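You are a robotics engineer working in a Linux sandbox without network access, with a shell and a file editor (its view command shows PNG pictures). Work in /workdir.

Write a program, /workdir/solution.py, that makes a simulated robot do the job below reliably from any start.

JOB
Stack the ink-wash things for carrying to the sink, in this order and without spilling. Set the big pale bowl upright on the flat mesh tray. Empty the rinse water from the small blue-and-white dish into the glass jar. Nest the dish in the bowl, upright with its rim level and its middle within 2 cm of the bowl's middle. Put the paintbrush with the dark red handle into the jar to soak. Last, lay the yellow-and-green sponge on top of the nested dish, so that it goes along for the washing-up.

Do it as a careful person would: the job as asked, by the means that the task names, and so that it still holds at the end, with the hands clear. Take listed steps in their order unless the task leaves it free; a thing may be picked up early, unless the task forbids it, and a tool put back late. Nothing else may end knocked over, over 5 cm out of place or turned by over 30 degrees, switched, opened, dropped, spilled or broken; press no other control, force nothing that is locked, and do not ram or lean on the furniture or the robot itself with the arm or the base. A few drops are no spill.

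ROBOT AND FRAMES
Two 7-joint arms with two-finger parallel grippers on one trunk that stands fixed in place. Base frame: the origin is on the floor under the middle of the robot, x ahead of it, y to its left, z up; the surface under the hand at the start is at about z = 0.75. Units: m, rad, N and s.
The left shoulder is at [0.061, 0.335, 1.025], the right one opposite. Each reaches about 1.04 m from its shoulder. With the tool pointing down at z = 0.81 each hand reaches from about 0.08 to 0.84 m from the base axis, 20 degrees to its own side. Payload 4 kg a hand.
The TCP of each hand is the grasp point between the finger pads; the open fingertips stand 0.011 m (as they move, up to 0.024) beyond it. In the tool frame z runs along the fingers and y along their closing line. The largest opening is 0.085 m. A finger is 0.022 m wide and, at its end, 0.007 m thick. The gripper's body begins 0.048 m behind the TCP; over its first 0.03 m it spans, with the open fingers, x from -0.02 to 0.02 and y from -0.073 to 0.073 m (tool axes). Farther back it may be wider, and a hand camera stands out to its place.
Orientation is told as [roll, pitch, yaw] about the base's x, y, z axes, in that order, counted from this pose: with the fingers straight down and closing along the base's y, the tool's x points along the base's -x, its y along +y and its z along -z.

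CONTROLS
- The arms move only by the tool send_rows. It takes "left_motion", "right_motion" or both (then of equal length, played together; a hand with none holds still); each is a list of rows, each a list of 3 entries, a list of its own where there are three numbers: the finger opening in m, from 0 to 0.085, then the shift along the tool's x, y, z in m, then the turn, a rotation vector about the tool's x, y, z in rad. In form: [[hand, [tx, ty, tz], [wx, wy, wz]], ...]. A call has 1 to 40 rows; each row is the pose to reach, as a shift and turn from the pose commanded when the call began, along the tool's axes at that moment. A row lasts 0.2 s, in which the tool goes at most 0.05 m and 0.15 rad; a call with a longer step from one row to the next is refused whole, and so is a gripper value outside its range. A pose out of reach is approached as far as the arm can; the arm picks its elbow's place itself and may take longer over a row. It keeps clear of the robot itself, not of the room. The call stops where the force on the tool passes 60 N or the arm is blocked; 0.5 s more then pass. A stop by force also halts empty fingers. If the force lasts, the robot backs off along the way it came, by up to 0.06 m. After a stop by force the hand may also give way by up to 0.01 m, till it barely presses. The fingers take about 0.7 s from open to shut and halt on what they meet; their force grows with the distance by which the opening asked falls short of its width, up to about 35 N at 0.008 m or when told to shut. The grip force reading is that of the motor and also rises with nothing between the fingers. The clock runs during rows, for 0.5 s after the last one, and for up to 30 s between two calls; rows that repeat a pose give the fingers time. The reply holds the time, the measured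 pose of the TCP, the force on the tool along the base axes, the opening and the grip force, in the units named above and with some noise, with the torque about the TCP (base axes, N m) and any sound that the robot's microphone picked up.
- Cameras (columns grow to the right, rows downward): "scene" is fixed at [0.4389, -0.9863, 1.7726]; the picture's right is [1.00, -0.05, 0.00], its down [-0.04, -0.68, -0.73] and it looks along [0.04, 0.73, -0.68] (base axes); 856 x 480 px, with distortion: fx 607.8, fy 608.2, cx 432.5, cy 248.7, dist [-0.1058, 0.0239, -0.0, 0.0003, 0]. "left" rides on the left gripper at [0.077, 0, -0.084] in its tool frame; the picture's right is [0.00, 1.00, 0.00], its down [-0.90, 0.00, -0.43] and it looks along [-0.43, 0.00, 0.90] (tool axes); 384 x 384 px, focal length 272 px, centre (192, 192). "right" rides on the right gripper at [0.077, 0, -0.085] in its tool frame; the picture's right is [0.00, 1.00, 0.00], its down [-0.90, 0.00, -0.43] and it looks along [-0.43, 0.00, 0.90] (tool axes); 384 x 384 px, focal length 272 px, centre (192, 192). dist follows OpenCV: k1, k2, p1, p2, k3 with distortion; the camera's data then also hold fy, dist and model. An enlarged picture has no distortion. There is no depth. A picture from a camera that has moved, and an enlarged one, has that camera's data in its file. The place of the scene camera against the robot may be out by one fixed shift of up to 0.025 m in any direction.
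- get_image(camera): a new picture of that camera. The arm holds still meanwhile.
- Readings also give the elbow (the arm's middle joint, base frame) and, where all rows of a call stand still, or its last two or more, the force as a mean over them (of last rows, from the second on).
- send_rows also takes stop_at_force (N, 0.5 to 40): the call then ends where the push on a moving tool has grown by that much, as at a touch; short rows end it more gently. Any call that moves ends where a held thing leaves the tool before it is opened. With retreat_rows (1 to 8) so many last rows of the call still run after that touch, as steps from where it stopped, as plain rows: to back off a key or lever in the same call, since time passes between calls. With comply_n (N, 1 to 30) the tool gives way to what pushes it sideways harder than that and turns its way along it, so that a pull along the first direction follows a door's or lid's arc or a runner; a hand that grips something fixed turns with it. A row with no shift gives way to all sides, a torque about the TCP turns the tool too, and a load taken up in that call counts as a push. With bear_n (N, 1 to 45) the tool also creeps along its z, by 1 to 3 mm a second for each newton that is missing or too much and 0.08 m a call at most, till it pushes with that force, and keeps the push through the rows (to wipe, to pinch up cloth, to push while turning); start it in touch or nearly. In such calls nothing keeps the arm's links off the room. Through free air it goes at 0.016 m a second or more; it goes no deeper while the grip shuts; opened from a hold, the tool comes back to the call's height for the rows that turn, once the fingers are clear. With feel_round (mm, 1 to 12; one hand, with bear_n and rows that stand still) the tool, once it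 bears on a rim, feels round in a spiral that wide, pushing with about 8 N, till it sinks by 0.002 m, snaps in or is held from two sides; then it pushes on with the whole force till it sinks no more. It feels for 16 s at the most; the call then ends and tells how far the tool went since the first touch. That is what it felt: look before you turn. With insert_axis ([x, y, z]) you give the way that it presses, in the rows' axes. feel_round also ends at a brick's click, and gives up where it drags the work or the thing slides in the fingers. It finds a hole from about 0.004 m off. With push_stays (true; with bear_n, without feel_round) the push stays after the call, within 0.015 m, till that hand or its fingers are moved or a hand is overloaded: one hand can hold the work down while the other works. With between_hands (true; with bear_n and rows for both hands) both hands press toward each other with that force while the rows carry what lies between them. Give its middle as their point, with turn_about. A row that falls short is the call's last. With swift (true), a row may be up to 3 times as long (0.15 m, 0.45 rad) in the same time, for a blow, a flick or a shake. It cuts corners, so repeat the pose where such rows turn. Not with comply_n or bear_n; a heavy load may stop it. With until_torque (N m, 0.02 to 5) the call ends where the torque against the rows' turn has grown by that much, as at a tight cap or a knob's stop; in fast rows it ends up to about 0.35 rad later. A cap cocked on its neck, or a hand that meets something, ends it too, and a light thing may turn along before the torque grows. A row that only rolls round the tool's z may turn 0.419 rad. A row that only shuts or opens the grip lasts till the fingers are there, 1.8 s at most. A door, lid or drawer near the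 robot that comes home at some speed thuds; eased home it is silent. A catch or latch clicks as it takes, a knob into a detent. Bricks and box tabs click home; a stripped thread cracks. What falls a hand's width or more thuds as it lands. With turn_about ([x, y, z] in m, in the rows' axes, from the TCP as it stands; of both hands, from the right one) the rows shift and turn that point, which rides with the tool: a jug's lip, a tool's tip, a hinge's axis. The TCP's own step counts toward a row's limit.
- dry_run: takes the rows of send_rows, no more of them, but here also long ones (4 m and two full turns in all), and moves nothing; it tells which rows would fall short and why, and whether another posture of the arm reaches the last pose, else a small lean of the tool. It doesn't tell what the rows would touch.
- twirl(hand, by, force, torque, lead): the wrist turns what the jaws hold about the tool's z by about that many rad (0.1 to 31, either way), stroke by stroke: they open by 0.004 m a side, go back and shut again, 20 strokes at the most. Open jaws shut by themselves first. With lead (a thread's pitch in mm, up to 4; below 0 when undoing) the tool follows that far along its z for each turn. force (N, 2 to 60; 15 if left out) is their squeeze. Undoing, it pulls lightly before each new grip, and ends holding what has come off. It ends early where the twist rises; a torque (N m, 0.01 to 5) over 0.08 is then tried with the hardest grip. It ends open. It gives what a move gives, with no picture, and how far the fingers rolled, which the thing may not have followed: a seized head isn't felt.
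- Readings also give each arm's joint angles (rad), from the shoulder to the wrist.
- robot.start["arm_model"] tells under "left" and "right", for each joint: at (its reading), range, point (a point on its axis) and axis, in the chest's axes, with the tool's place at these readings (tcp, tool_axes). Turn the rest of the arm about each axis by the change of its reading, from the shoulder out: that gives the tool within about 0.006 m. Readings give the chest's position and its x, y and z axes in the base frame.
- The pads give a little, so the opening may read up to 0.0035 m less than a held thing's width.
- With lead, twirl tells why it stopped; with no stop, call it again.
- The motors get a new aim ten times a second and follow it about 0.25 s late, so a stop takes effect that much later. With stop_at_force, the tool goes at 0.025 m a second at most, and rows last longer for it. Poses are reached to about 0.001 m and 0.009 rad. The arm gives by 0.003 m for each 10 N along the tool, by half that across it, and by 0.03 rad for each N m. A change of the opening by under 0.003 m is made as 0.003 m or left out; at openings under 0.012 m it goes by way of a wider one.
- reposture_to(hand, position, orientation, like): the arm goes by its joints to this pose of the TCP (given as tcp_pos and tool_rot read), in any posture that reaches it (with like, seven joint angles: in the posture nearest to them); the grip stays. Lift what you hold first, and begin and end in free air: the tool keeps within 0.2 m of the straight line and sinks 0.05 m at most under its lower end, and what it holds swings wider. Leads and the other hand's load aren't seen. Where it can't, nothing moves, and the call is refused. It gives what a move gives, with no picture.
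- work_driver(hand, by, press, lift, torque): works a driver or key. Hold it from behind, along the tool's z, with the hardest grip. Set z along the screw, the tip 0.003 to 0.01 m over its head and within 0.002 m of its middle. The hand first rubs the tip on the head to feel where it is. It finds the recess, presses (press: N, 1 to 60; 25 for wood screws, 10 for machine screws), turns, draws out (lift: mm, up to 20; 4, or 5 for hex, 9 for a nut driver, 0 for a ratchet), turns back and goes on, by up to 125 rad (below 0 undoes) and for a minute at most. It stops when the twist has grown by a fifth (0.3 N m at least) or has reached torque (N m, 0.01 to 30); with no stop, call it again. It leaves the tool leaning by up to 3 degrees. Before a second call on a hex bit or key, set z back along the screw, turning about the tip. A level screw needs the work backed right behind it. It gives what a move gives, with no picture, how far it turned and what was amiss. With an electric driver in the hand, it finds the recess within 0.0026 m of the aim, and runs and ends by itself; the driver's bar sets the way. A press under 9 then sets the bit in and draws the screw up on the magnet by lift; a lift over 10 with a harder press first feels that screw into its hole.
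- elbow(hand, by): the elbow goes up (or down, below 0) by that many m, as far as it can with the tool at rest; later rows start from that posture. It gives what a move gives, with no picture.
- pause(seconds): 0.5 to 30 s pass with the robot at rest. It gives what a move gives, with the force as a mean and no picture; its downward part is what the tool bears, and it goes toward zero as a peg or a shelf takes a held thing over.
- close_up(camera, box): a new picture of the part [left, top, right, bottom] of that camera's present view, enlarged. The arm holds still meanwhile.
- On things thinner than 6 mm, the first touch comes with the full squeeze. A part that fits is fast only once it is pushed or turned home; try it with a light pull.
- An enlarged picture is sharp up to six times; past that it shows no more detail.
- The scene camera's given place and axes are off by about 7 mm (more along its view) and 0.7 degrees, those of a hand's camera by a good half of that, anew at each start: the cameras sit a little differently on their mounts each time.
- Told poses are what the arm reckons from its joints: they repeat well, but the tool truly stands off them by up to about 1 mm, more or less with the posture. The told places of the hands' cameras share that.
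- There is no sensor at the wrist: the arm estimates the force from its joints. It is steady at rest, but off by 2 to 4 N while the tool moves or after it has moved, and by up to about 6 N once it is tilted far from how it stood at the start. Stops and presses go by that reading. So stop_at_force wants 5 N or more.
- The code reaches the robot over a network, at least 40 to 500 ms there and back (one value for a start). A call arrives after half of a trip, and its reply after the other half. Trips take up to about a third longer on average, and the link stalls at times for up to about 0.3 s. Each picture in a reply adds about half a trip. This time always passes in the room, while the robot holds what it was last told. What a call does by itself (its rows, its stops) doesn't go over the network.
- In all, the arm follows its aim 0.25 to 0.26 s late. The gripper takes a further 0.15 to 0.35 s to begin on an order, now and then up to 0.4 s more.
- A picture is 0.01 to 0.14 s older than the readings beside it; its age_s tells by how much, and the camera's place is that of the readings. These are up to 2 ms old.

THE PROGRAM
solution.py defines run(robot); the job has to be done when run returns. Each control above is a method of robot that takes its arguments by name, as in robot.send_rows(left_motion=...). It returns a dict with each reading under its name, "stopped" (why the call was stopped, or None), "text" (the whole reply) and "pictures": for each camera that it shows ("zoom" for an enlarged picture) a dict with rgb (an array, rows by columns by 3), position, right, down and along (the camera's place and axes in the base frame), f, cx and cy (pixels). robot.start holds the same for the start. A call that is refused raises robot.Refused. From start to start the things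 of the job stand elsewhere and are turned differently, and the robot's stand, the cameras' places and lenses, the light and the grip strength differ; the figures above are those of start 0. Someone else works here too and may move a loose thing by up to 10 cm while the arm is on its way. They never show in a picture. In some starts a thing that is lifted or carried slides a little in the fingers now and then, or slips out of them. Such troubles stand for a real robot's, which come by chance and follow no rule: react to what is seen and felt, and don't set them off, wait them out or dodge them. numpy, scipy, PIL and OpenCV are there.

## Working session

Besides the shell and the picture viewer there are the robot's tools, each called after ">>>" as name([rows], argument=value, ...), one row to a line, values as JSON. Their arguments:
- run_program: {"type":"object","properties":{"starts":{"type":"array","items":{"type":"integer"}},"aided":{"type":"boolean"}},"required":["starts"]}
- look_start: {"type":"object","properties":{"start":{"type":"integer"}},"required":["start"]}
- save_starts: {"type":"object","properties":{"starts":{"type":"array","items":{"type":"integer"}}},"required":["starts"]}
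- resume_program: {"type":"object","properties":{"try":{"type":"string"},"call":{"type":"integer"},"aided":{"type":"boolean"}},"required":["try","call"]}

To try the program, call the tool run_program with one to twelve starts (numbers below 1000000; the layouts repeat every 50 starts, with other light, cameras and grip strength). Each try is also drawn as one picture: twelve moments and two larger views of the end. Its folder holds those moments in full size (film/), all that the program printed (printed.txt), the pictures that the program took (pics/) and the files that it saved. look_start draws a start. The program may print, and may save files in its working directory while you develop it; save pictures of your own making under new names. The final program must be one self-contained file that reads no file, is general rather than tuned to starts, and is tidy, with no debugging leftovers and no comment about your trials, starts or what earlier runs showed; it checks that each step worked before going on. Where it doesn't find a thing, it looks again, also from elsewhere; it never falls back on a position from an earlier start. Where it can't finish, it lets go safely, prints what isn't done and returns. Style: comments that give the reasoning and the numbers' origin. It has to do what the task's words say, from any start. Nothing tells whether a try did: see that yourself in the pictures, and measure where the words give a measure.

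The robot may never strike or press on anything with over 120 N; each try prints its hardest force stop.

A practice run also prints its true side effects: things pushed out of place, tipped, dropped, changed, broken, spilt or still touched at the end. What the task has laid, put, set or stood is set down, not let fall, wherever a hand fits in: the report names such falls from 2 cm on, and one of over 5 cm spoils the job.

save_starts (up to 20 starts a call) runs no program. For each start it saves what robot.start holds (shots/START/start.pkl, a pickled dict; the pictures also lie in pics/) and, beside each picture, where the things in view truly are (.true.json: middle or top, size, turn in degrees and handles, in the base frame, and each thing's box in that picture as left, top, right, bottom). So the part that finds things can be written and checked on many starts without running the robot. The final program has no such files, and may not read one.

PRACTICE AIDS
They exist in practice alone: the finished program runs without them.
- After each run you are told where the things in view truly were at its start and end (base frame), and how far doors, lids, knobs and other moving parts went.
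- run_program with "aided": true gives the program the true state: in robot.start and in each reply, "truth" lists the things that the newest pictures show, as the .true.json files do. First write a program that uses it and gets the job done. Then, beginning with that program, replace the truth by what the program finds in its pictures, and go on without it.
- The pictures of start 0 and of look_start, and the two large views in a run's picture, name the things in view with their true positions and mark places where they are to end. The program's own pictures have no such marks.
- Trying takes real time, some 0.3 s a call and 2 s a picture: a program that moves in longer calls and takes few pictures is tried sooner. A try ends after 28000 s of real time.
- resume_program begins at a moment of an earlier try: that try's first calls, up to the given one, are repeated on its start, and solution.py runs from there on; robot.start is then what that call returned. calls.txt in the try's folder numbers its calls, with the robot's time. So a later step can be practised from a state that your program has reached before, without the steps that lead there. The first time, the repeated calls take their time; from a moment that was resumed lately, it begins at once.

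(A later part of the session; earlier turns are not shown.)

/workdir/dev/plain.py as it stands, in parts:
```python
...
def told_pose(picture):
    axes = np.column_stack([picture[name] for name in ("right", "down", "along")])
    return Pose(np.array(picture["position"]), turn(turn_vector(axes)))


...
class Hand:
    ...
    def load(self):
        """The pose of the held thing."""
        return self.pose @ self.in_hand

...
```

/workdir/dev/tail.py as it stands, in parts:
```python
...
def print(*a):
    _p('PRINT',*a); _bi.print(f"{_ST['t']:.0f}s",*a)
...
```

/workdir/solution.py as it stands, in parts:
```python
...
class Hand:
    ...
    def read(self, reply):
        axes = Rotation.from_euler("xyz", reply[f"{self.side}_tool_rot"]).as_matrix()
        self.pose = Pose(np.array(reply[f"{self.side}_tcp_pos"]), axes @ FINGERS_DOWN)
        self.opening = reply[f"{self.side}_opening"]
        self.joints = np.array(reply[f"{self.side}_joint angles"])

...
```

>>> run_program(starts=[141,194,189,207,213,233,211,202,228,246])

```text
start 141: the program ran to its end; ended at 417 s after 172 calls; force stops 0; side effects: none; picture: runs/042_start141/film.png
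truly, at the start (base frame, m): water bowl middle [0.393, 0.018, 0.775], turned -61.0 degrees; mesh tray middle [0.443, 0.483, 0.758], turned 55.0 degrees; ink dish middle [0.456, -0.154, 0.763], turned 4.0 degrees; water jar middle [0.489, -0.368, 0.797], turned 7.0 degrees; water bowl top [0.393, 0.018, 0.754], turned -61.0 degrees; wash brush middle [0.86, -0.368, 0.754], turned -61.0 degrees; sponge middle [0.641, -0.334, 0.766]; list card middle [0.605, -0.015, 0.751], turned -95.0 degrees; swatch card middle [0.725, 0.005, 0.751], turned -86.0 degrees; flower page middle [0.682, 0.273, 0.764], turned to -0.0 degrees (shut 0.0, open 184.0); sketchbook middle [0.676, 0.272, 0.761], turned -124.0 degrees; wash card middle [0.615, -0.17, 0.751], turned -88.0 degrees; sketchbook cover middle [0.68, 0.269, 0.751], turned to -0.0 degrees (shut 0.0, open 90.0); pen cap middle [0.778, 0.188, 0.757], turned 24.0 degrees; pink ink brush pen middle [0.754, 0.253, 0.769], turned 24.0 degrees
truly, at the end (base frame, m): water bowl middle [0.439, 0.482, 0.792], turned 57.0 degrees; mesh tray middle [0.443, 0.483, 0.758], turned 55.0 degrees; ink dish middle [0.439, 0.482, 0.784], turned 75.0 degrees; water jar middle [0.489, -0.368, 0.797], turned 7.0 degrees; wash brush middle [0.477, -0.385, 0.836], turned 62.0 degrees; sponge middle [0.437, 0.48, 0.813]; rubber stamp middle [0.74, -0.61, 0.839], turned -84.0 degrees; eraser middle [0.62, 0.665, 0.756], turned -18.0 degrees; case of medium leads middle [0.712, 0.571, 0.753], turned -54.0 degrees; flower page middle [0.682, 0.273, 0.764], turned to -0.0 degrees (shut 0.0, open 184.0); sketchbook middle [0.676, 0.272, 0.761], turned -124.0 degrees; sketchbook cover middle [0.68, 0.269, 0.751], turned to -0.0 degrees (shut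 0.0, open 90.0); soft drawing pencil middle [0.645, 0.724, 0.753], turned -95.0 degrees; mechanical pencil middle [0.787, 0.541, 0.754], turned -97.0 degrees; medium drawing pencil middle [0.646, 0.757, 0.753], turned -92.0 degrees; wash card middle [0.615, -0.17, 0.751], turned -88.0 degrees
truly, parts that move: flower page turns from 0 (shut) to 184 (open) degrees: -0 at the start, -0 to -0 on the way, -0 at the end; sketchbook cover turns from 0 (shut) to 90 (open) degrees: -0 at the start, -0 to -0 on the way, -0 at the end
All done.

start 194: the program ran to its end; ended at 424 s after 172 calls; force stops 0; side effects: none; picture: runs/042_start194/film.png
truly, at the start (base frame, m): water bowl middle [0.425, 0.055, 0.775], turned -153.0 degrees; mesh tray middle [0.446, 0.27, 0.758], turned 71.0 degrees; ink dish middle [0.444, -0.16, 0.763], turned -147.0 degrees; water jar middle [0.323, -0.143, 0.797], turned -42.0 degrees; water bowl top [0.425, 0.055, 0.754], turned -153.0 degrees; wash brush middle [0.66, -0.22, 0.754], turned -4.0 degrees; sponge middle [0.718, -0.312, 0.766]
truly, at the end (base frame, m): water bowl middle [0.442, 0.265, 0.792], turned -146.0 degrees; mesh tray middle [0.446, 0.27, 0.758], turned 71.0 degrees; ink dish middle [0.442, 0.265, 0.784], turned -136.0 degrees; water jar middle [0.323, -0.143, 0.797], turned -42.0 degrees; water bowl top [0.442, 0.265, 0.771], turned -146.0 degrees; wash brush middle [0.305, -0.134, 0.836], turned -32.0 degrees; sponge middle [0.438, 0.266, 0.813]; rubber stamp middle [0.74, -0.56, 0.839], turned -84.0 degrees; flower page middle [0.682, 0.323, 0.764], turned to -0.0 degrees (shut 0.0, open 184.0); sketchbook middle [0.676, 0.322, 0.761], turned -124.0 degrees; sketchbook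 cover middle [0.68, 0.319, 0.751], turned to -0.0 degrees (shut 0.0, open 90.0); eraser middle [0.62, 0.715, 0.756], turned -18.0 degrees; case of medium leads middle [0.712, 0.621, 0.753], turned -54.0 degrees; highlighter button middle [0.748, 0.573, 0.757], slid to -0.0 (shut 0.0, open 0.012); pink ink brush pen middle [0.754, 0.303, 0.769], turned 24.0 degrees; mechanical pencil middle [0.787, 0.591, 0.754], turned -97.0 degrees
truly, parts that move: flower page turns from 0 (shut) to 184 (open) degrees: -0 at the start, -0 to -0 on the way, -0 at the end; sketchbook cover turns from 0 (shut) to 90 (open) degrees: -0 at the start, -0 to -0 on the way, -0 at the end; highlighter button slides from 0 (shut) to 12 (open) mm: -0 at the start, -0 to -0 on the way, -0 at the end; fern page turns from 0 (shut) to 184 (open) degrees: -0 at the start, -0 to -0 on the way, -0 at the end
All done.

start 189: the program ran to its end; ended at 433 s after 188 calls; force stops 0; side effects: none; picture: runs/042_start189/film.png
truly, at the start (base frame, m): water bowl middle [0.355, 0.072, 0.775], turned 99.0 degrees; mesh tray middle [0.365, 0.447, 0.758], turned -16.0 degrees; ink dish middle [0.385, -0.128, 0.763], turned 98.0 degrees; water jar middle [0.349, -0.238, 0.797], turned -102.0 degrees; water bowl top [0.355, 0.072, 0.754], turned 99.0 degrees; wash brush middle [0.494, -0.338, 0.754], turned 3.0 degrees; sponge middle [0.824, -0.303, 0.766]; list card middle [0.605, 0.035, 0.751], turned -95.0 degrees; wash card middle [0.615, -0.12, 0.751], turned -88.0 degrees; swatch card middle [0.725, 0.055, 0.751], turned -86.0 degrees
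truly, at the end (base frame, m): water bowl middle [0.368, 0.444, 0.792], turned -167.0 degrees; mesh tray middle [0.365, 0.447, 0.758], turned -16.0 degrees; ink dish middle [0.367, 0.444, 0.784], turned -154.0 degrees; water jar middle [0.349, -0.238, 0.797], turned -102.0 degrees; wash brush middle [0.347, -0.258, 0.836], turned 90.0 degrees; sponge middle [0.367, 0.443, 0.813]; rubber stamp middle [0.74, -0.56, 0.839], turned -84.0 degrees; flower page middle [0.682, 0.323, 0.764], turned to -0.0 degrees (shut 0.0, open 184.0); sketchbook middle [0.676, 0.322, 0.761], turned -124.0 degrees; sketchbook cover middle [0.68, 0.319, 0.751], turned to -0.0 degrees (shut 0.0, open 90.0); pencil button middle [0.716, 0.602, 0.754], slid to -0.0 (shut 0.0, open 0.002); case of medium leads middle [0.712, 0.621, 0.753], turned -54.0 degrees; highlighter button middle [0.748, 0.573, 0.757], slid to -0.0 (shut 0.0, open 0.012); pink ink brush pen middle [0.754, 0.303, 0.769], turned 24.0 degrees; mechanical pencil middle [0.787, 0.591, 0.754], turned -97.0 degrees; ink pad middle [0.764, -0.7, 0.807], turned -90.0 degrees
truly, parts that move: flower page turns from 0 (shut) to 184 (open) degrees: -0 at the start, -0 to -0 on the way, -0 at the end; sketchbook cover turns from 0 (shut) to 90 (open) degrees: -0 at the start, -0 to -0 on the way, -0 at the end; pencil button slides from 0 (shut) to 2 (open) mm: -0 at the start, -0 to -0 on the way, -0 at the end; highlighter button slides from 0 (shut) to 12 (open) mm: -0 at the start, -0 to -0 on the way, -0 at the end; fern page turns from 0 (shut) to 184 (open) degrees: -0 at the start, -0 to -0 on the way, -0 at the end; ink pad lid turns from 0 (shut) to 150 (open) degrees: 150 at the start, 150 to 150 on the way, 150 at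 the end
Trouble: the dish is no longer where it was
All done.

start 207: the program ran to its end; ended at 557 s after 223 calls; force stops 0; side effects: none; picture: runs/042_start207/film.png
truly, at the start (base frame, m): water bowl middle [0.472, 0.124, 0.775], turned -80.0 degrees; mesh tray middle [0.505, 0.441, 0.758], turned -175.0 degrees; ink dish middle [0.464, -0.177, 0.763], turned 150.0 degrees; water jar middle [0.54, -0.335, 0.797], turned 63.0 degrees; water bowl top [0.472, 0.124, 0.754], turned -80.0 degrees; wash brush middle [0.899, -0.145, 0.754], turned -89.0 degrees; sponge middle [0.746, -0.323, 0.766]
truly, at the end (base frame, m): water bowl middle [0.501, 0.443, 0.792], turned 7.0 degrees; mesh tray middle [0.505, 0.441, 0.758], turned -175.0 degrees; ink dish middle [0.5, 0.443, 0.784], turned -115.0 degrees; water jar middle [0.54, -0.335, 0.797], turned 63.0 degrees; wash brush middle [0.548, -0.354, 0.836], turned 108.0 degrees; sponge middle [0.501, 0.44, 0.813]; rubber stamp middle [0.79, -0.56, 0.839], turned -84.0 degrees; flower page middle [0.732, 0.323, 0.764], turned to -0.0 degrees (shut 0.0, open 184.0); sketchbook middle [0.726, 0.322, 0.761], turned -124.0 degrees; sketchbook cover middle [0.73, 0.319, 0.751], turned to -0.0 degrees (shut 0.0, open 90.0); pencil button middle [0.766, 0.602, 0.754], slid to -0.0 (shut 0.0, open 0.002); case of medium leads middle [0.762, 0.621, 0.753], turned -54.0 degrees; highlighter button middle [0.798, 0.573, 0.757], slid to -0.0 (shut 0.0, open 0.012)
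truly, parts that move: flower page turns from 0 (shut) to 184 (open) degrees: -0 at the start, -0 to -0 on the way, -0 at the end; sketchbook cover turns from 0 (shut) to 90 (open) degrees: -0 at the start, -0 to -0 on the way, -0 at the end; pencil button slides from 0 (shut) to 2 (open) mm: -0 at the start, -0 to -0 on the way, -0 at the end; highlighter button slides from 0 (shut) to 12 (open) mm: -0 at the start, -0 to -0 on the way, -0 at the end; ink pad lid turns from 0 (shut) to 150 (open) degrees: 150 at the start, 150 to 150 on the way, 150 at the end
Trouble: the bowl is no longer where it was
All done.

start 213: the program ran to its end; ended at 432 s after 175 calls; force stops 0; side effects: none; picture: runs/042_start213/film.png
truly, at the start (base frame, m): water bowl middle [0.402, 0.192, 0.775], turned -178.0 degrees; mesh tray middle [0.379, 0.513, 0.758], turned 92.0 degrees; ink dish middle [0.482, -0.081, 0.763], turned -117.0 degrees; water jar middle [0.369, -0.303, 0.797], turned -101.0 degrees; water bowl top [0.402, 0.192, 0.754], turned -178.0 degrees; wash brush middle [0.527, -0.252, 0.754], turned 89.0 degrees; sponge middle [0.763, -0.293, 0.766]; list card middle [0.605, 0.035, 0.751], turned -95.0 degrees; wash card middle [0.615, -0.12, 0.751], turned -88.0 degrees; swatch card middle [0.725, 0.055, 0.751], turned -86.0 degrees
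truly, at the end (base frame, m): water bowl middle [0.379, 0.518, 0.792], turned -141.0 degrees; mesh tray middle [0.379, 0.513, 0.758], turned 92.0 degrees; ink dish middle [0.379, 0.519, 0.784], turned -29.0 degrees; water jar middle [0.369, -0.303, 0.797], turned -101.0 degrees; wash brush middle [0.383, -0.318, 0.836], turned 122.0 degrees; sponge middle [0.378, 0.521, 0.813]; rubber stamp middle [0.74, -0.56, 0.839], turned -84.0 degrees; flower page middle [0.682, 0.323, 0.764], turned to -0.0 degrees (shut 0.0, open 184.0); sketchbook middle [0.676, 0.322, 0.761], turned -124.0 degrees; sketchbook cover middle [0.68, 0.319, 0.751], turned to -0.0 degrees (shut 0.0, open 90.0); eraser middle [0.62, 0.715, 0.756], turned -18.0 degrees; case of medium leads middle [0.712, 0.621, 0.753], turned -54.0 degrees; pink ink brush pen middle [0.754, 0.303, 0.769], turned 24.0 degrees; mechanical pencil middle [0.787, 0.591, 0.754], turned -97.0 degrees; ink pad middle [0.764, -0.7, 0.807], turned -90.0 degrees; soft drawing pencil middle [0.645, 0.774, 0.753], turned -95.0 degrees
truly, parts that move: flower page turns from 0 (shut) to 184 (open) degrees: -0 at the start, -0 to -0 on the way, -0 at the end; sketchbook cover turns from 0 (shut) to 90 (open) degrees: -0 at the start, -0 to -0 on the way, -0 at the end; fern page turns from 0 (shut) to 184 (open) degrees: -0 at the start, -0 to -0 on the way, -0 at the end
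All done.

start 233: the program ran to its end; ended at 513 s after 200 calls; force stops 0; side effects: none; picture: runs/042_start233/film.png
truly, at the start (base frame, m): water bowl middle [0.356, 0.053, 0.775], turned 176.0 degrees; mesh tray middle [0.337, 0.254, 0.758], turned -172.0 degrees; ink dish middle [0.439, -0.237, 0.763], turned 3.0 degrees; water jar middle [0.564, -0.289, 0.797], turned 85.0 degrees; water bowl top [0.356, 0.053, 0.754], turned 176.0 degrees; wash brush middle [0.725, -0.217, 0.754], turned -178.0 degrees; sponge middle [0.843, -0.327, 0.766]; list card middle [0.605, 0.035, 0.751], turned -95.0 degrees; wash card middle [0.615, -0.12, 0.751], turned -88.0 degrees
truly, at the end (base frame, m): water bowl middle [0.338, 0.253, 0.792], turned -77.0 degrees; mesh tray middle [0.337, 0.254, 0.758], turned -172.0 degrees; ink dish middle [0.336, 0.251, 0.784], turned -165.0 degrees; water jar middle [0.564, -0.289, 0.797], turned 85.0 degrees; wash brush middle [0.571, -0.308, 0.836], turned 106.0 degrees; sponge middle [0.334, 0.258, 0.813]; rubber stamp middle [0.74, -0.56, 0.839], turned -84.0 degrees; flower page middle [0.682, 0.323, 0.764], turned to -0.0 degrees (shut 0.0, open 184.0); sketchbook middle [0.676, 0.322, 0.761], turned -124.0 degrees; ink pad middle [0.764, -0.7, 0.807], turned -90.0 degrees
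truly, parts that move: flower page turns from 0 (shut) to 184 (open) degrees: -0 at the start, -0 to -0 on the way, -0 at the end; sketchbook cover turns from 0 (shut) to 90 (open) degrees: -0 at the start, -0 to -0 on the way, -0 at the end; fern page turns from 0 (shut) to 184 (open) degrees: -0 at the start, -0 to -0 on the way, -0 at the end; ink pad lid turns from 0 (shut) to 150 (open) degrees: 150 at the start, 150 to 150 on the way, 150 at the end
All done.

start 211: the program ran to its end; ended at 411 s after 179 calls; force stops 0; side effects: none; picture: runs/042_start211/film.png
truly, at the start (base frame, m): water bowl middle [0.385, 0.099, 0.775], turned -102.0 degrees; mesh tray middle [0.374, 0.393, 0.758], turned 87.0 degrees; ink dish middle [0.383, -0.277, 0.763], turned 142.0 degrees; water jar middle [0.447, -0.099, 0.797], turned -70.0 degrees; water bowl top [0.385, 0.099, 0.754], turned -102.0 degrees; wash brush middle [0.583, -0.239, 0.754], turned 77.0 degrees; sponge middle [0.776, -0.334, 0.766]
truly, at the end (base frame, m): water bowl middle [0.375, 0.395, 0.792], turned -117.0 degrees; mesh tray middle [0.374, 0.393, 0.758], turned 87.0 degrees; ink dish middle [0.375, 0.395, 0.784], turned -156.0 degrees; water jar middle [0.447, -0.099, 0.797], turned -70.0 degrees; wash brush middle [0.456, -0.117, 0.836], turned 119.0 degrees; sponge middle [0.369, 0.392, 0.813]; rubber stamp middle [0.79, -0.56, 0.839], turned -84.0 degrees; flower page middle [0.732, 0.323, 0.764], turned to -0.0 degrees (shut 0.0, open 184.0); fern page middle [0.732, 0.323, 0.763], turned to -0.0 degrees (shut 0.0, open 184.0); sketchbook middle [0.726, 0.322, 0.761], turned -124.0 degrees; sketchbook cover middle [0.73, 0.319, 0.751], turned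 to -0.0 degrees (shut 0.0, open 90.0)
truly, parts that move: flower page turns from 0 (shut) to 184 (open) degrees: -0 at the start, -0 to -0 on the way, -0 at the end; fern page turns from 0 (shut) to 184 (open) degrees: -0 at the start, -0 to -0 on the way, -0 at the end; sketchbook cover turns from 0 (shut) to 90 (open) degrees: -0 at the start, -0 to -0 on the way, -0 at the end; ink pad lid turns from 0 (shut) to 150 (open) degrees: 150 at the start, 150 to 150 on the way, 150 at the end
Trouble: the dish is no longer where it was
All done.

start 202: the program ran to its end; ended at 506 s after 210 calls; force stops 0; side effects: none; picture: runs/042_start202/film.png
truly, at the start (base frame, m): water bowl middle [0.302, 0.047, 0.775], turned 25.0 degrees; mesh tray middle [0.281, 0.392, 0.758], turned -62.0 degrees; ink dish middle [0.28, -0.145, 0.763], turned 57.0 degrees; water jar middle [0.338, -0.383, 0.797], turned -102.0 degrees; water bowl top [0.302, 0.047, 0.754], turned 25.0 degrees; wash brush middle [0.773, -0.355, 0.754], turned 119.0 degrees; sponge middle [0.459, -0.335, 0.766]; list card middle [0.555, -0.015, 0.751], turned -95.0 degrees; wash card middle [0.565, -0.17, 0.751], turned -88.0 degrees
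truly, at the end (base frame, m): water bowl middle [0.282, 0.386, 0.792], turned 105.0 degrees; mesh tray middle [0.281, 0.392, 0.758], turned -62.0 degrees; ink dish middle [0.28, 0.384, 0.784], turned 56.0 degrees; water jar middle [0.338, -0.383, 0.797], turned -102.0 degrees; water bowl top [0.282, 0.386, 0.771], turned 105.0 degrees; wash brush middle [0.34, -0.403, 0.836], turned 92.0 degrees; sponge middle [0.277, 0.384, 0.813]; rubber stamp middle [0.69, -0.61, 0.839], turned -84.0 degrees; flower page middle [0.632, 0.273, 0.764], turned to -0.0 degrees (shut 0.0, open 184.0); sketchbook middle [0.626, 0.272, 0.761], turned -124.0 degrees; wash card middle [0.565, -0.17, 0.751], turned -88.0 degrees; ink pad middle [0.714, -0.75, 0.807], turned -90.0 degrees
truly, parts that move: flower page turns from 0 (shut) to 184 (open) degrees: -0 at the start, -0 to -0 on the way, -0 at the end; sketchbook cover turns from 0 (shut) to 90 (open) degrees: -0 at the start, -0 to -0 on the way, -0 at the end; fern page turns from 0 (shut) to 184 (open) degrees: -0 at the start, -0 to -0 on the way, -0 at the end
Trouble: the dish is no longer where it was
All done.

start 228: the program ran to its end; ended at 406 s after 173 calls; force stops 0; side effects: none; picture: runs/042_start228/film.png
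truly, at the start (base frame, m): water bowl middle [0.404, -0.025, 0.775], turned 169.0 degrees; mesh tray middle [0.49, 0.481, 0.758], turned 31.0 degrees; ink dish middle [0.401, -0.294, 0.763], turned 170.0 degrees; water jar middle [0.56, -0.115, 0.797], turned -167.0 degrees; water bowl top [0.404, -0.025, 0.754], turned 169.0 degrees; wash brush middle [0.582, -0.207, 0.754], turned 176.0 degrees; sponge middle [0.872, -0.277, 0.766]; list card middle [0.655, 0.035, 0.751], turned -95.0 degrees
truly, at the end (base frame, m): water bowl middle [0.49, 0.481, 0.792], turned -41.0 degrees; mesh tray middle [0.49, 0.481, 0.758], turned 31.0 degrees; ink dish middle [0.49, 0.481, 0.784], turned -129.0 degrees; water jar middle [0.56, -0.115, 0.797], turned -167.0 degrees; wash brush middle [0.577, -0.128, 0.836], turned 136.0 degrees; sponge middle [0.489, 0.478, 0.813]; flower page middle [0.732, 0.323, 0.764], turned to -0.0 degrees (shut 0.0, open 184.0); fern page middle [0.732, 0.323, 0.763], turned to -0.0 degrees (shut 0.0, open 184.0); sketchbook middle [0.726, 0.322, 0.761], turned -124.0 degrees; sketchbook cover middle [0.73, 0.319, 0.751], turned to -0.0 degrees (shut 0.0, open 90.0); eraser middle [0.67, 0.715, 0.756], turned -18.0 degrees; case of medium leads middle [0.762, 0.621, 0.753], turned -54.0 degrees
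truly, parts that move: flower page turns from 0 (shut) to 184 (open) degrees: -0 at the start, -0 to -0 on the way, -0 at the end; sketchbook cover turns from 0 (shut) to 90 (open) degrees: -0 at the start, -0 to -0 on the way, -0 at the end; fern page turns from 0 (shut) to 184 (open) degrees: -0 at the start, -0 to -0 on the way, -0 at the end
All done.

start 246: the program ran to its end; ended at 437 s after 193 calls; force stops 0; side effects: none; picture: runs/042_start246/film.png
truly, at the start (base frame, m): water bowl middle [0.302, 0.012, 0.775], turned 121.0 degrees; mesh tray middle [0.32, 0.301, 0.758], turned -42.0 degrees; ink dish middle [0.251, -0.227, 0.763], turned -96.0 degrees; water jar middle [0.36, -0.204, 0.797], turned 122.0 degrees; water bowl top [0.302, 0.012, 0.754], turned 121.0 degrees; wash brush middle [0.45, -0.259, 0.754], turned -92.0 degrees; sponge middle [0.677, -0.327, 0.766]; list card middle [0.555, 0.035, 0.751], turned -95.0 degrees; wash card middle [0.565, -0.12, 0.751], turned -88.0 degrees
truly, at the end (base frame, m): water bowl middle [0.325, 0.296, 0.792], turned -174.0 degrees; mesh tray middle [0.32, 0.301, 0.758], turned -42.0 degrees; ink dish middle [0.323, 0.294, 0.784], turned -96.0 degrees; water jar middle [0.36, -0.204, 0.797], turned 122.0 degrees; wash brush middle [0.361, -0.184, 0.836], turned -91.0 degrees; sponge middle [0.32, 0.294, 0.813]; rubber stamp middle [0.69, -0.56, 0.839], turned -84.0 degrees; flower page middle [0.632, 0.323, 0.764], turned to -0.0 degrees (shut 0.0, open 184.0); sketchbook middle [0.626, 0.322, 0.761], turned -124.0 degrees; sketchbook cover middle [0.63, 0.319, 0.751], turned to -0.0 degrees (shut 0.0, open 90.0); pink ink brush pen middle [0.704, 0.303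, 0.769], turned 24.0 degrees; ink pad middle [0.714, -0.7, 0.807], turned -90.0 degrees; ink pad lid middle [0.786, -0.7, 0.831], turned to 150.0 degrees (shut 0.0, open 150.0); pen cap middle [0.728, 0.238, 0.757], turned 24.0 degrees
truly, parts that move: flower page turns from 0 (shut) to 184 (open) degrees: -0 at the start, -0 to -0 on the way, -0 at the end; sketchbook cover turns from 0 (shut) to 90 (open) degrees: -0 at the start, -0 to -0 on the way, -0 at the end; ink pad lid turns from 0 (shut) to 150 (open) degrees: 150 at the start, 150 to 150 on the way, 150 at the end
All done.
```

```bash
cd /workdir && cat dev/ends.py && python dev/ends.py 042 141 194 189 207 213 233 211 202 228 246
```

```text
"""python dev/ends.py run start... : each hand's last picture of each try"""
import sys,cv2,numpy as np,glob
ims=[]
for s in sys.argv[2:]:
    P=sorted(glob.glob(f'/workdir/runs/{sys.argv[1]}_start{s}/pics/*_left.png')); R=sorted(glob.glob(f'/workdir/runs/{sys.argv[1]}_start{s}/pics/*_right.png'))
    a=[cv2.resize(cv2.imread(p)[20:290,17:287],(230,230),interpolation=cv2.INTER_AREA) for p in (P[-1],R[-1])]
    t=np.vstack(a); cv2.putText(t,s,(4,14),0,.5,(0,255,255),1); ims.append(t)
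while len(ims)%5: ims.append(np.zeros_like(ims[0]))
cv2.imwrite('/workdir/dev/m1.png',np.vstack([np.hstack(ims[i:i+5]) for i in range(0,len(ims),5)]))
```

View /workdir/dev/m1.png

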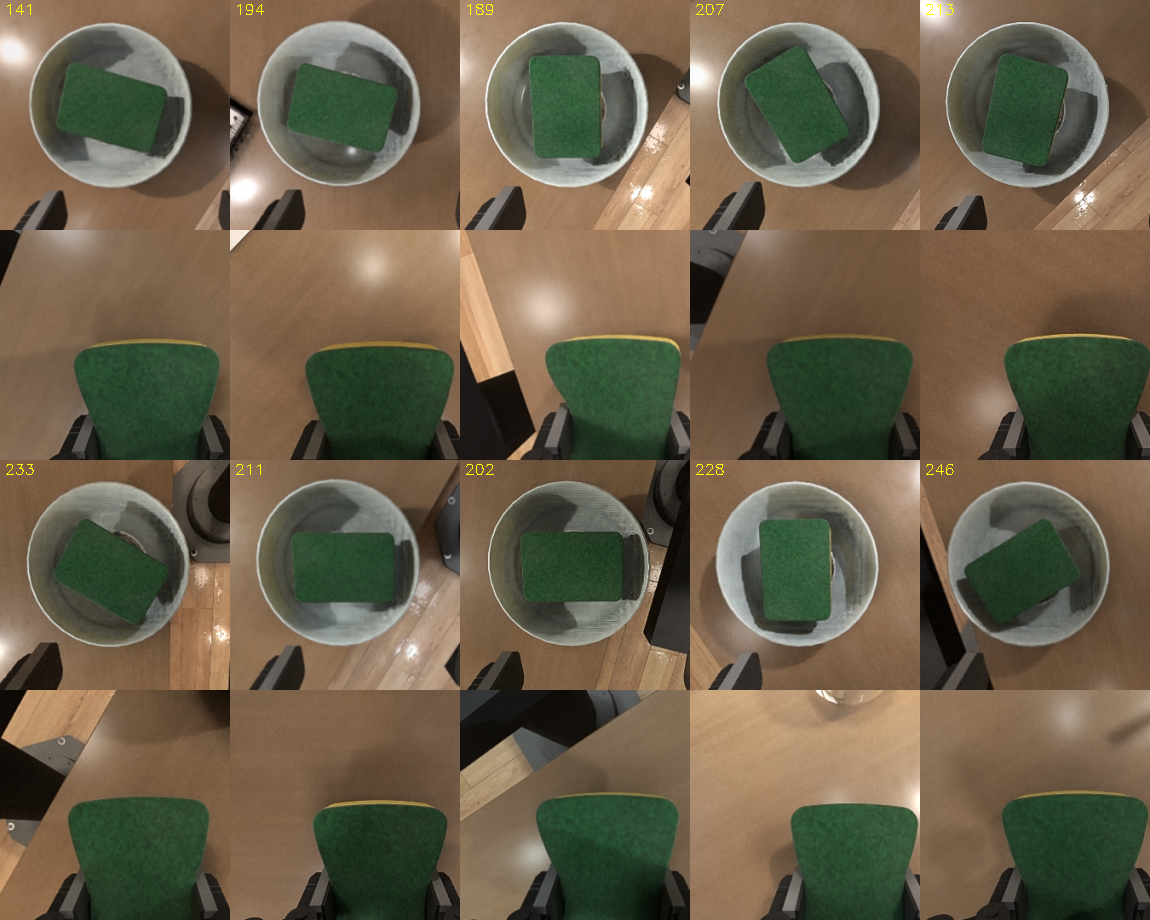

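View /workdir/runs/042_start141/film.png

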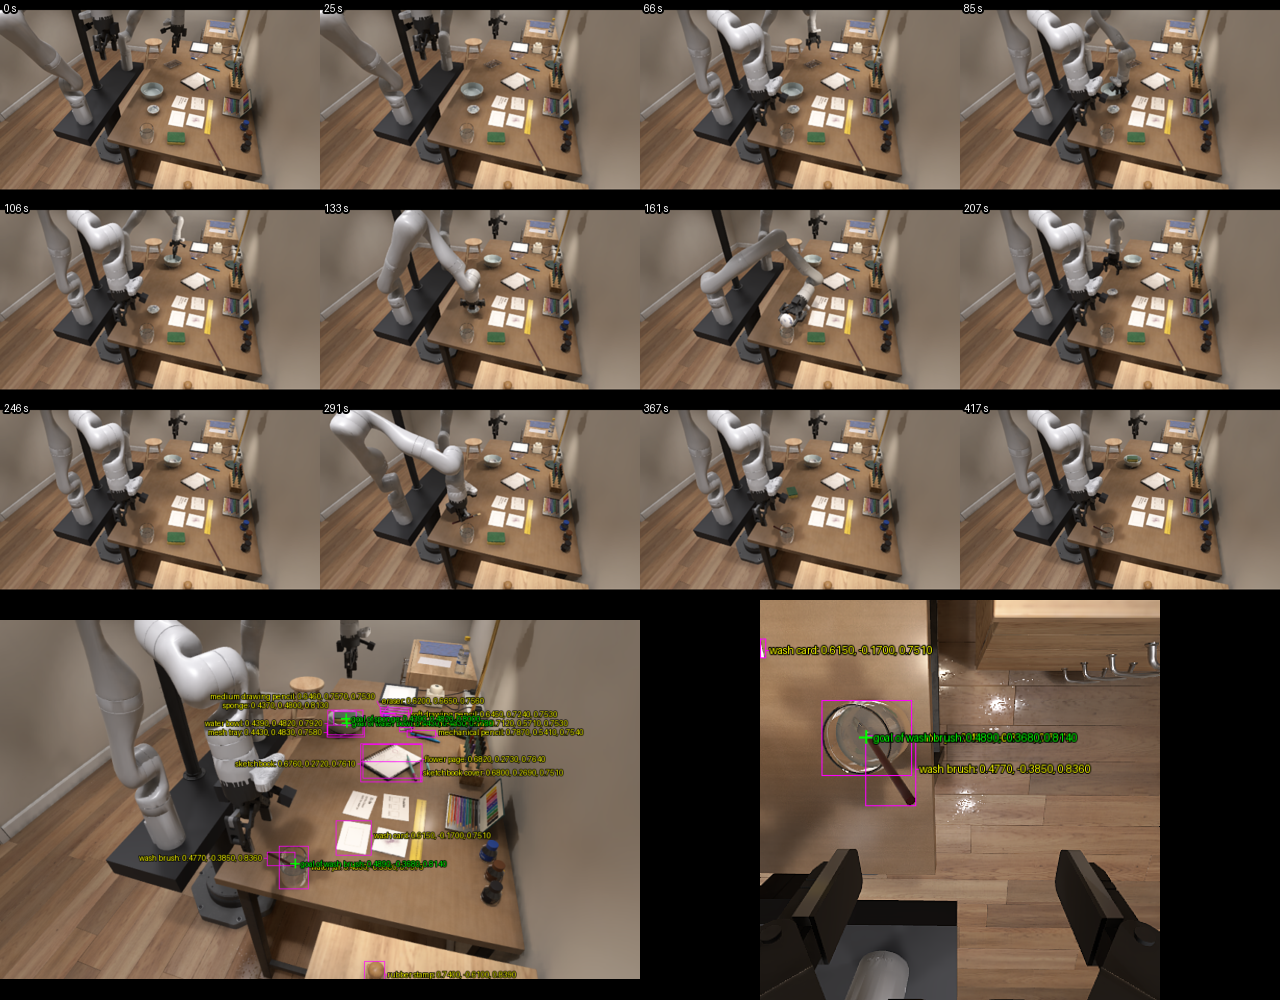

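```bash
cd /workdir && cat > dev/mid.py <<'EOF'
"""python dev/mid.py run start... : the nested dish and the jar with the brush"""
import sys,cv2,numpy as np,glob,itertools,json
ims=[]
for s in sys.argv[2:]:
    P=sorted(p for p in glob.glob(f'/workdir/runs/{sys.argv[1]}_start{s}/pics/*.png') if '/000_' not in p)
    G=[list(g) for _,g in itertools.groupby(P,key=lambda p:p.split('_')[-1])]
    dish=G[4][-1]
    J=lambda p:json.load(open(p[:-4]+'.json'))
    ref=np.array(J(G[5][1])['position'])
    jar=[p for p in G[5][2:] if np.linalg.norm(np.array(J(p)['position'])-ref)<.1 and abs(J(p)['position'][2]-ref[2])<.02]
    jar=jar[-1] if jar else G[5][-1]
    a=[cv2.resize(cv2.imread(p)[20:320,17:317],(290,290),interpolation=cv2.INTER_AREA) for p in (dish,jar)]
    t=np.vstack(a); cv2.putText(t,s,(4,14),0,.5,(0,255,255),1); ims.append(t)
while len(ims)%5: ims.append(np.zeros_like(ims[0]))
cv2.imwrite('/workdir/dev/m1.png',np.vstack([np.hstack(ims[i:i+5]) for i in range(0,len(ims),5)]))
EOF
python dev/mid.py 042 141 194 189 207 213 233 211 202 228 246
```

```text
(no output)
```

View /workdir/dev/m1.png

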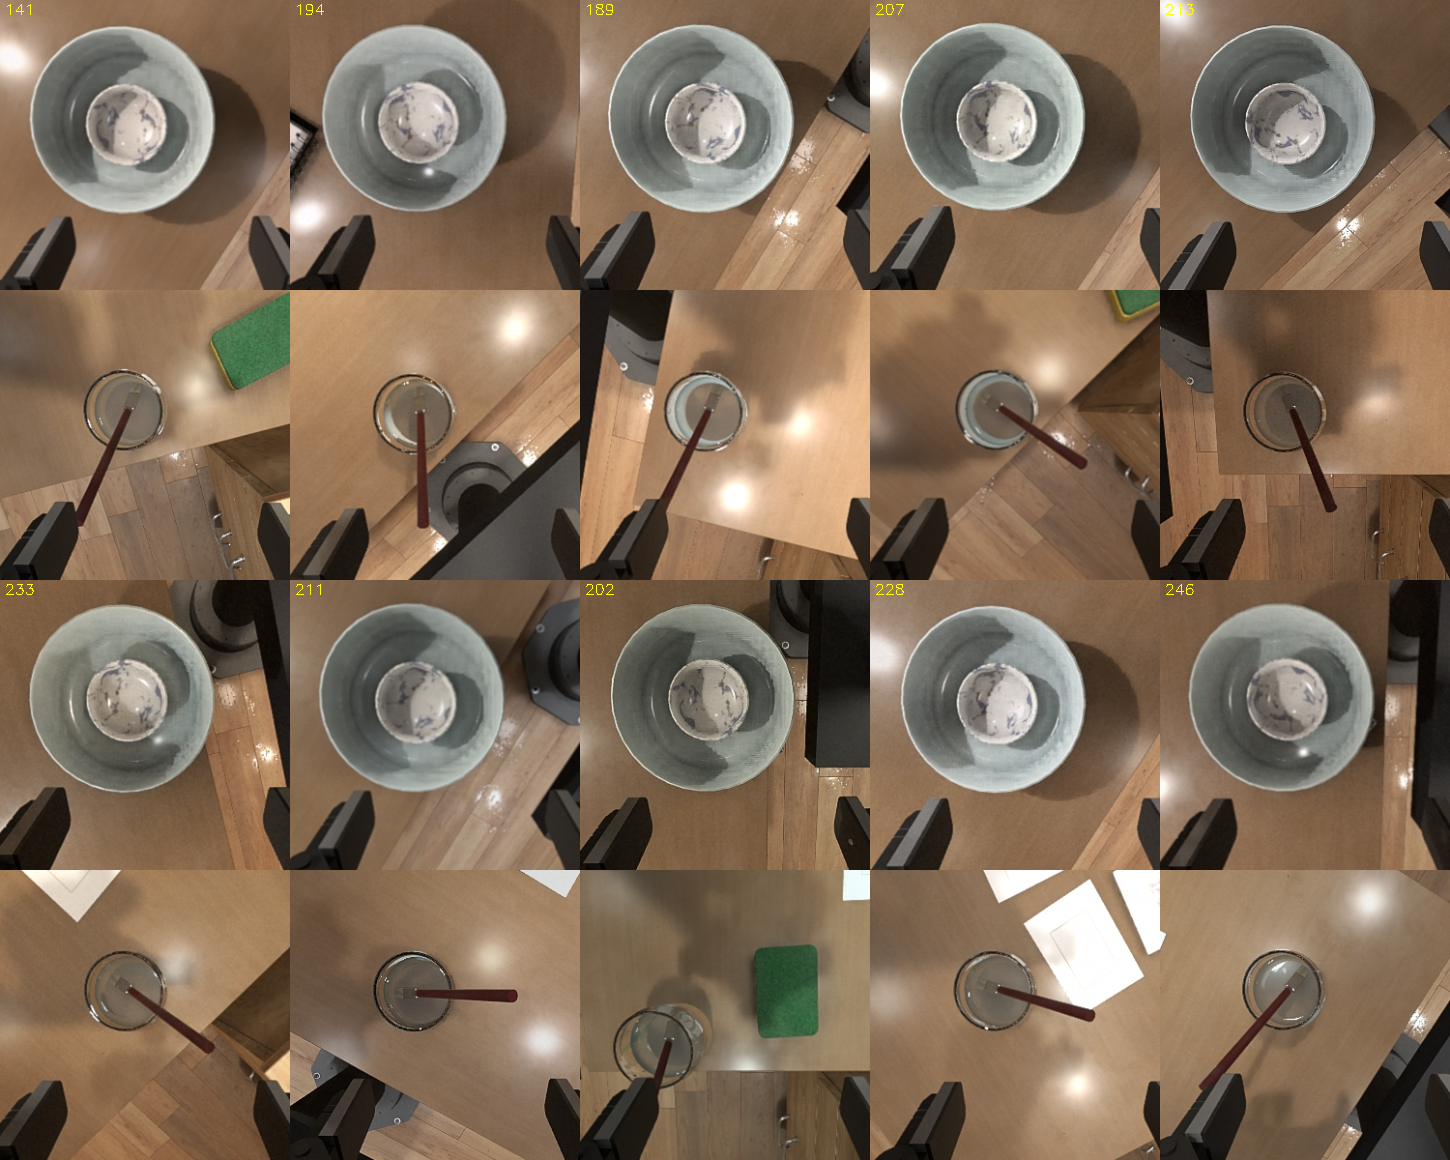

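```bash
cd /workdir && python - <<'EOF'
import ast,re,collections
src=open('solution.py').read(); t=ast.parse(src)
used=collections.Counter()
for n in ast.walk(t):
    if isinstance(n,ast.Name) and isinstance(n.ctx,ast.Load): used[n.id]+=1
    if isinstance(n,ast.Attribute) and isinstance(n.ctx,ast.Load): used[n.attr]+=1
defs=set()
for n in ast.walk(t):
    if isinstance(n,(ast.FunctionDef,ast.ClassDef)): defs.add(n.name)
    if isinstance(n,ast.Name) and isinstance(n.ctx,ast.Store): defs.add(n.id)
    if isinstance(n,ast.Attribute) and isinstance(n.ctx,ast.Store): defs.add(n.attr)
    if isinstance(n,ast.alias): defs.add(n.asname or n.name)
print('unused:',sorted(d for d in defs if not used[d] and not d.startswith('_')))
EOF
grep -nEi "trial|tried|earlier run|\bruns?\b|\bstarts?\b|debug|open\(|truth|print\(|TODO" solution.py | cut -c1-150; cmp solution.py runs/042_start141/solution.py && echo same
```

```text
unused: []
54:    """Something did not go as planned; the step may be tried again."""
333:def line(start, end, count, normal, cue, gap, exact=True):
334:    tangent = np.subtract(end, start) / np.linalg.norm(np.subtract(end, start))
335:    return [Stretch(np.linspace(start, end, count), np.tile(normal, (count, 1)),
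667:# For pouring the hand starts leaning back, so that it ends above the level and clear of the table.
703:        self.read(robot.start)
711:        picture = robot.start["pictures"][side]
897:        start, end = self.pose @ pivot, goal @ pivot
898:        change = end.R @ start.R.T
903:        middle = (start.p + end.p) / 2 - SHOULDER[self.side]
910:                route = [Pose(start.p + u * (end.p - start.p) + 4 * u * (1 - u) * bend * inward,
911:                              turn(v * way * Z) @ turn(v * lean) @ start.R) @ pivot.inverse()
922:            heights = start.p[2] + shares * (end.p[2] - start.p[2])
935:        the shoulder runs into its stop. Raising the elbow undoes that, unless the upper arm
977:    0.025 behind the lip; so the lip is 0.01 past the jar's middle while water runs. The dish is
1060:                pictures = [self.robot.start["pictures"][hand.side]]
1074:        if JAR not in self.places:       # it is the one tall thing that a hand could run into
1366:        """Do something; after trouble, get clear so that it can be tried again."""
1373:                print(f"Trouble: {error}")
1381:    def run(self):
1392:        print("Not done: " + "; ".join(undone) if undone else "All done.")
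1395:def run(robot):
1396:    Job(robot).run()
same
```

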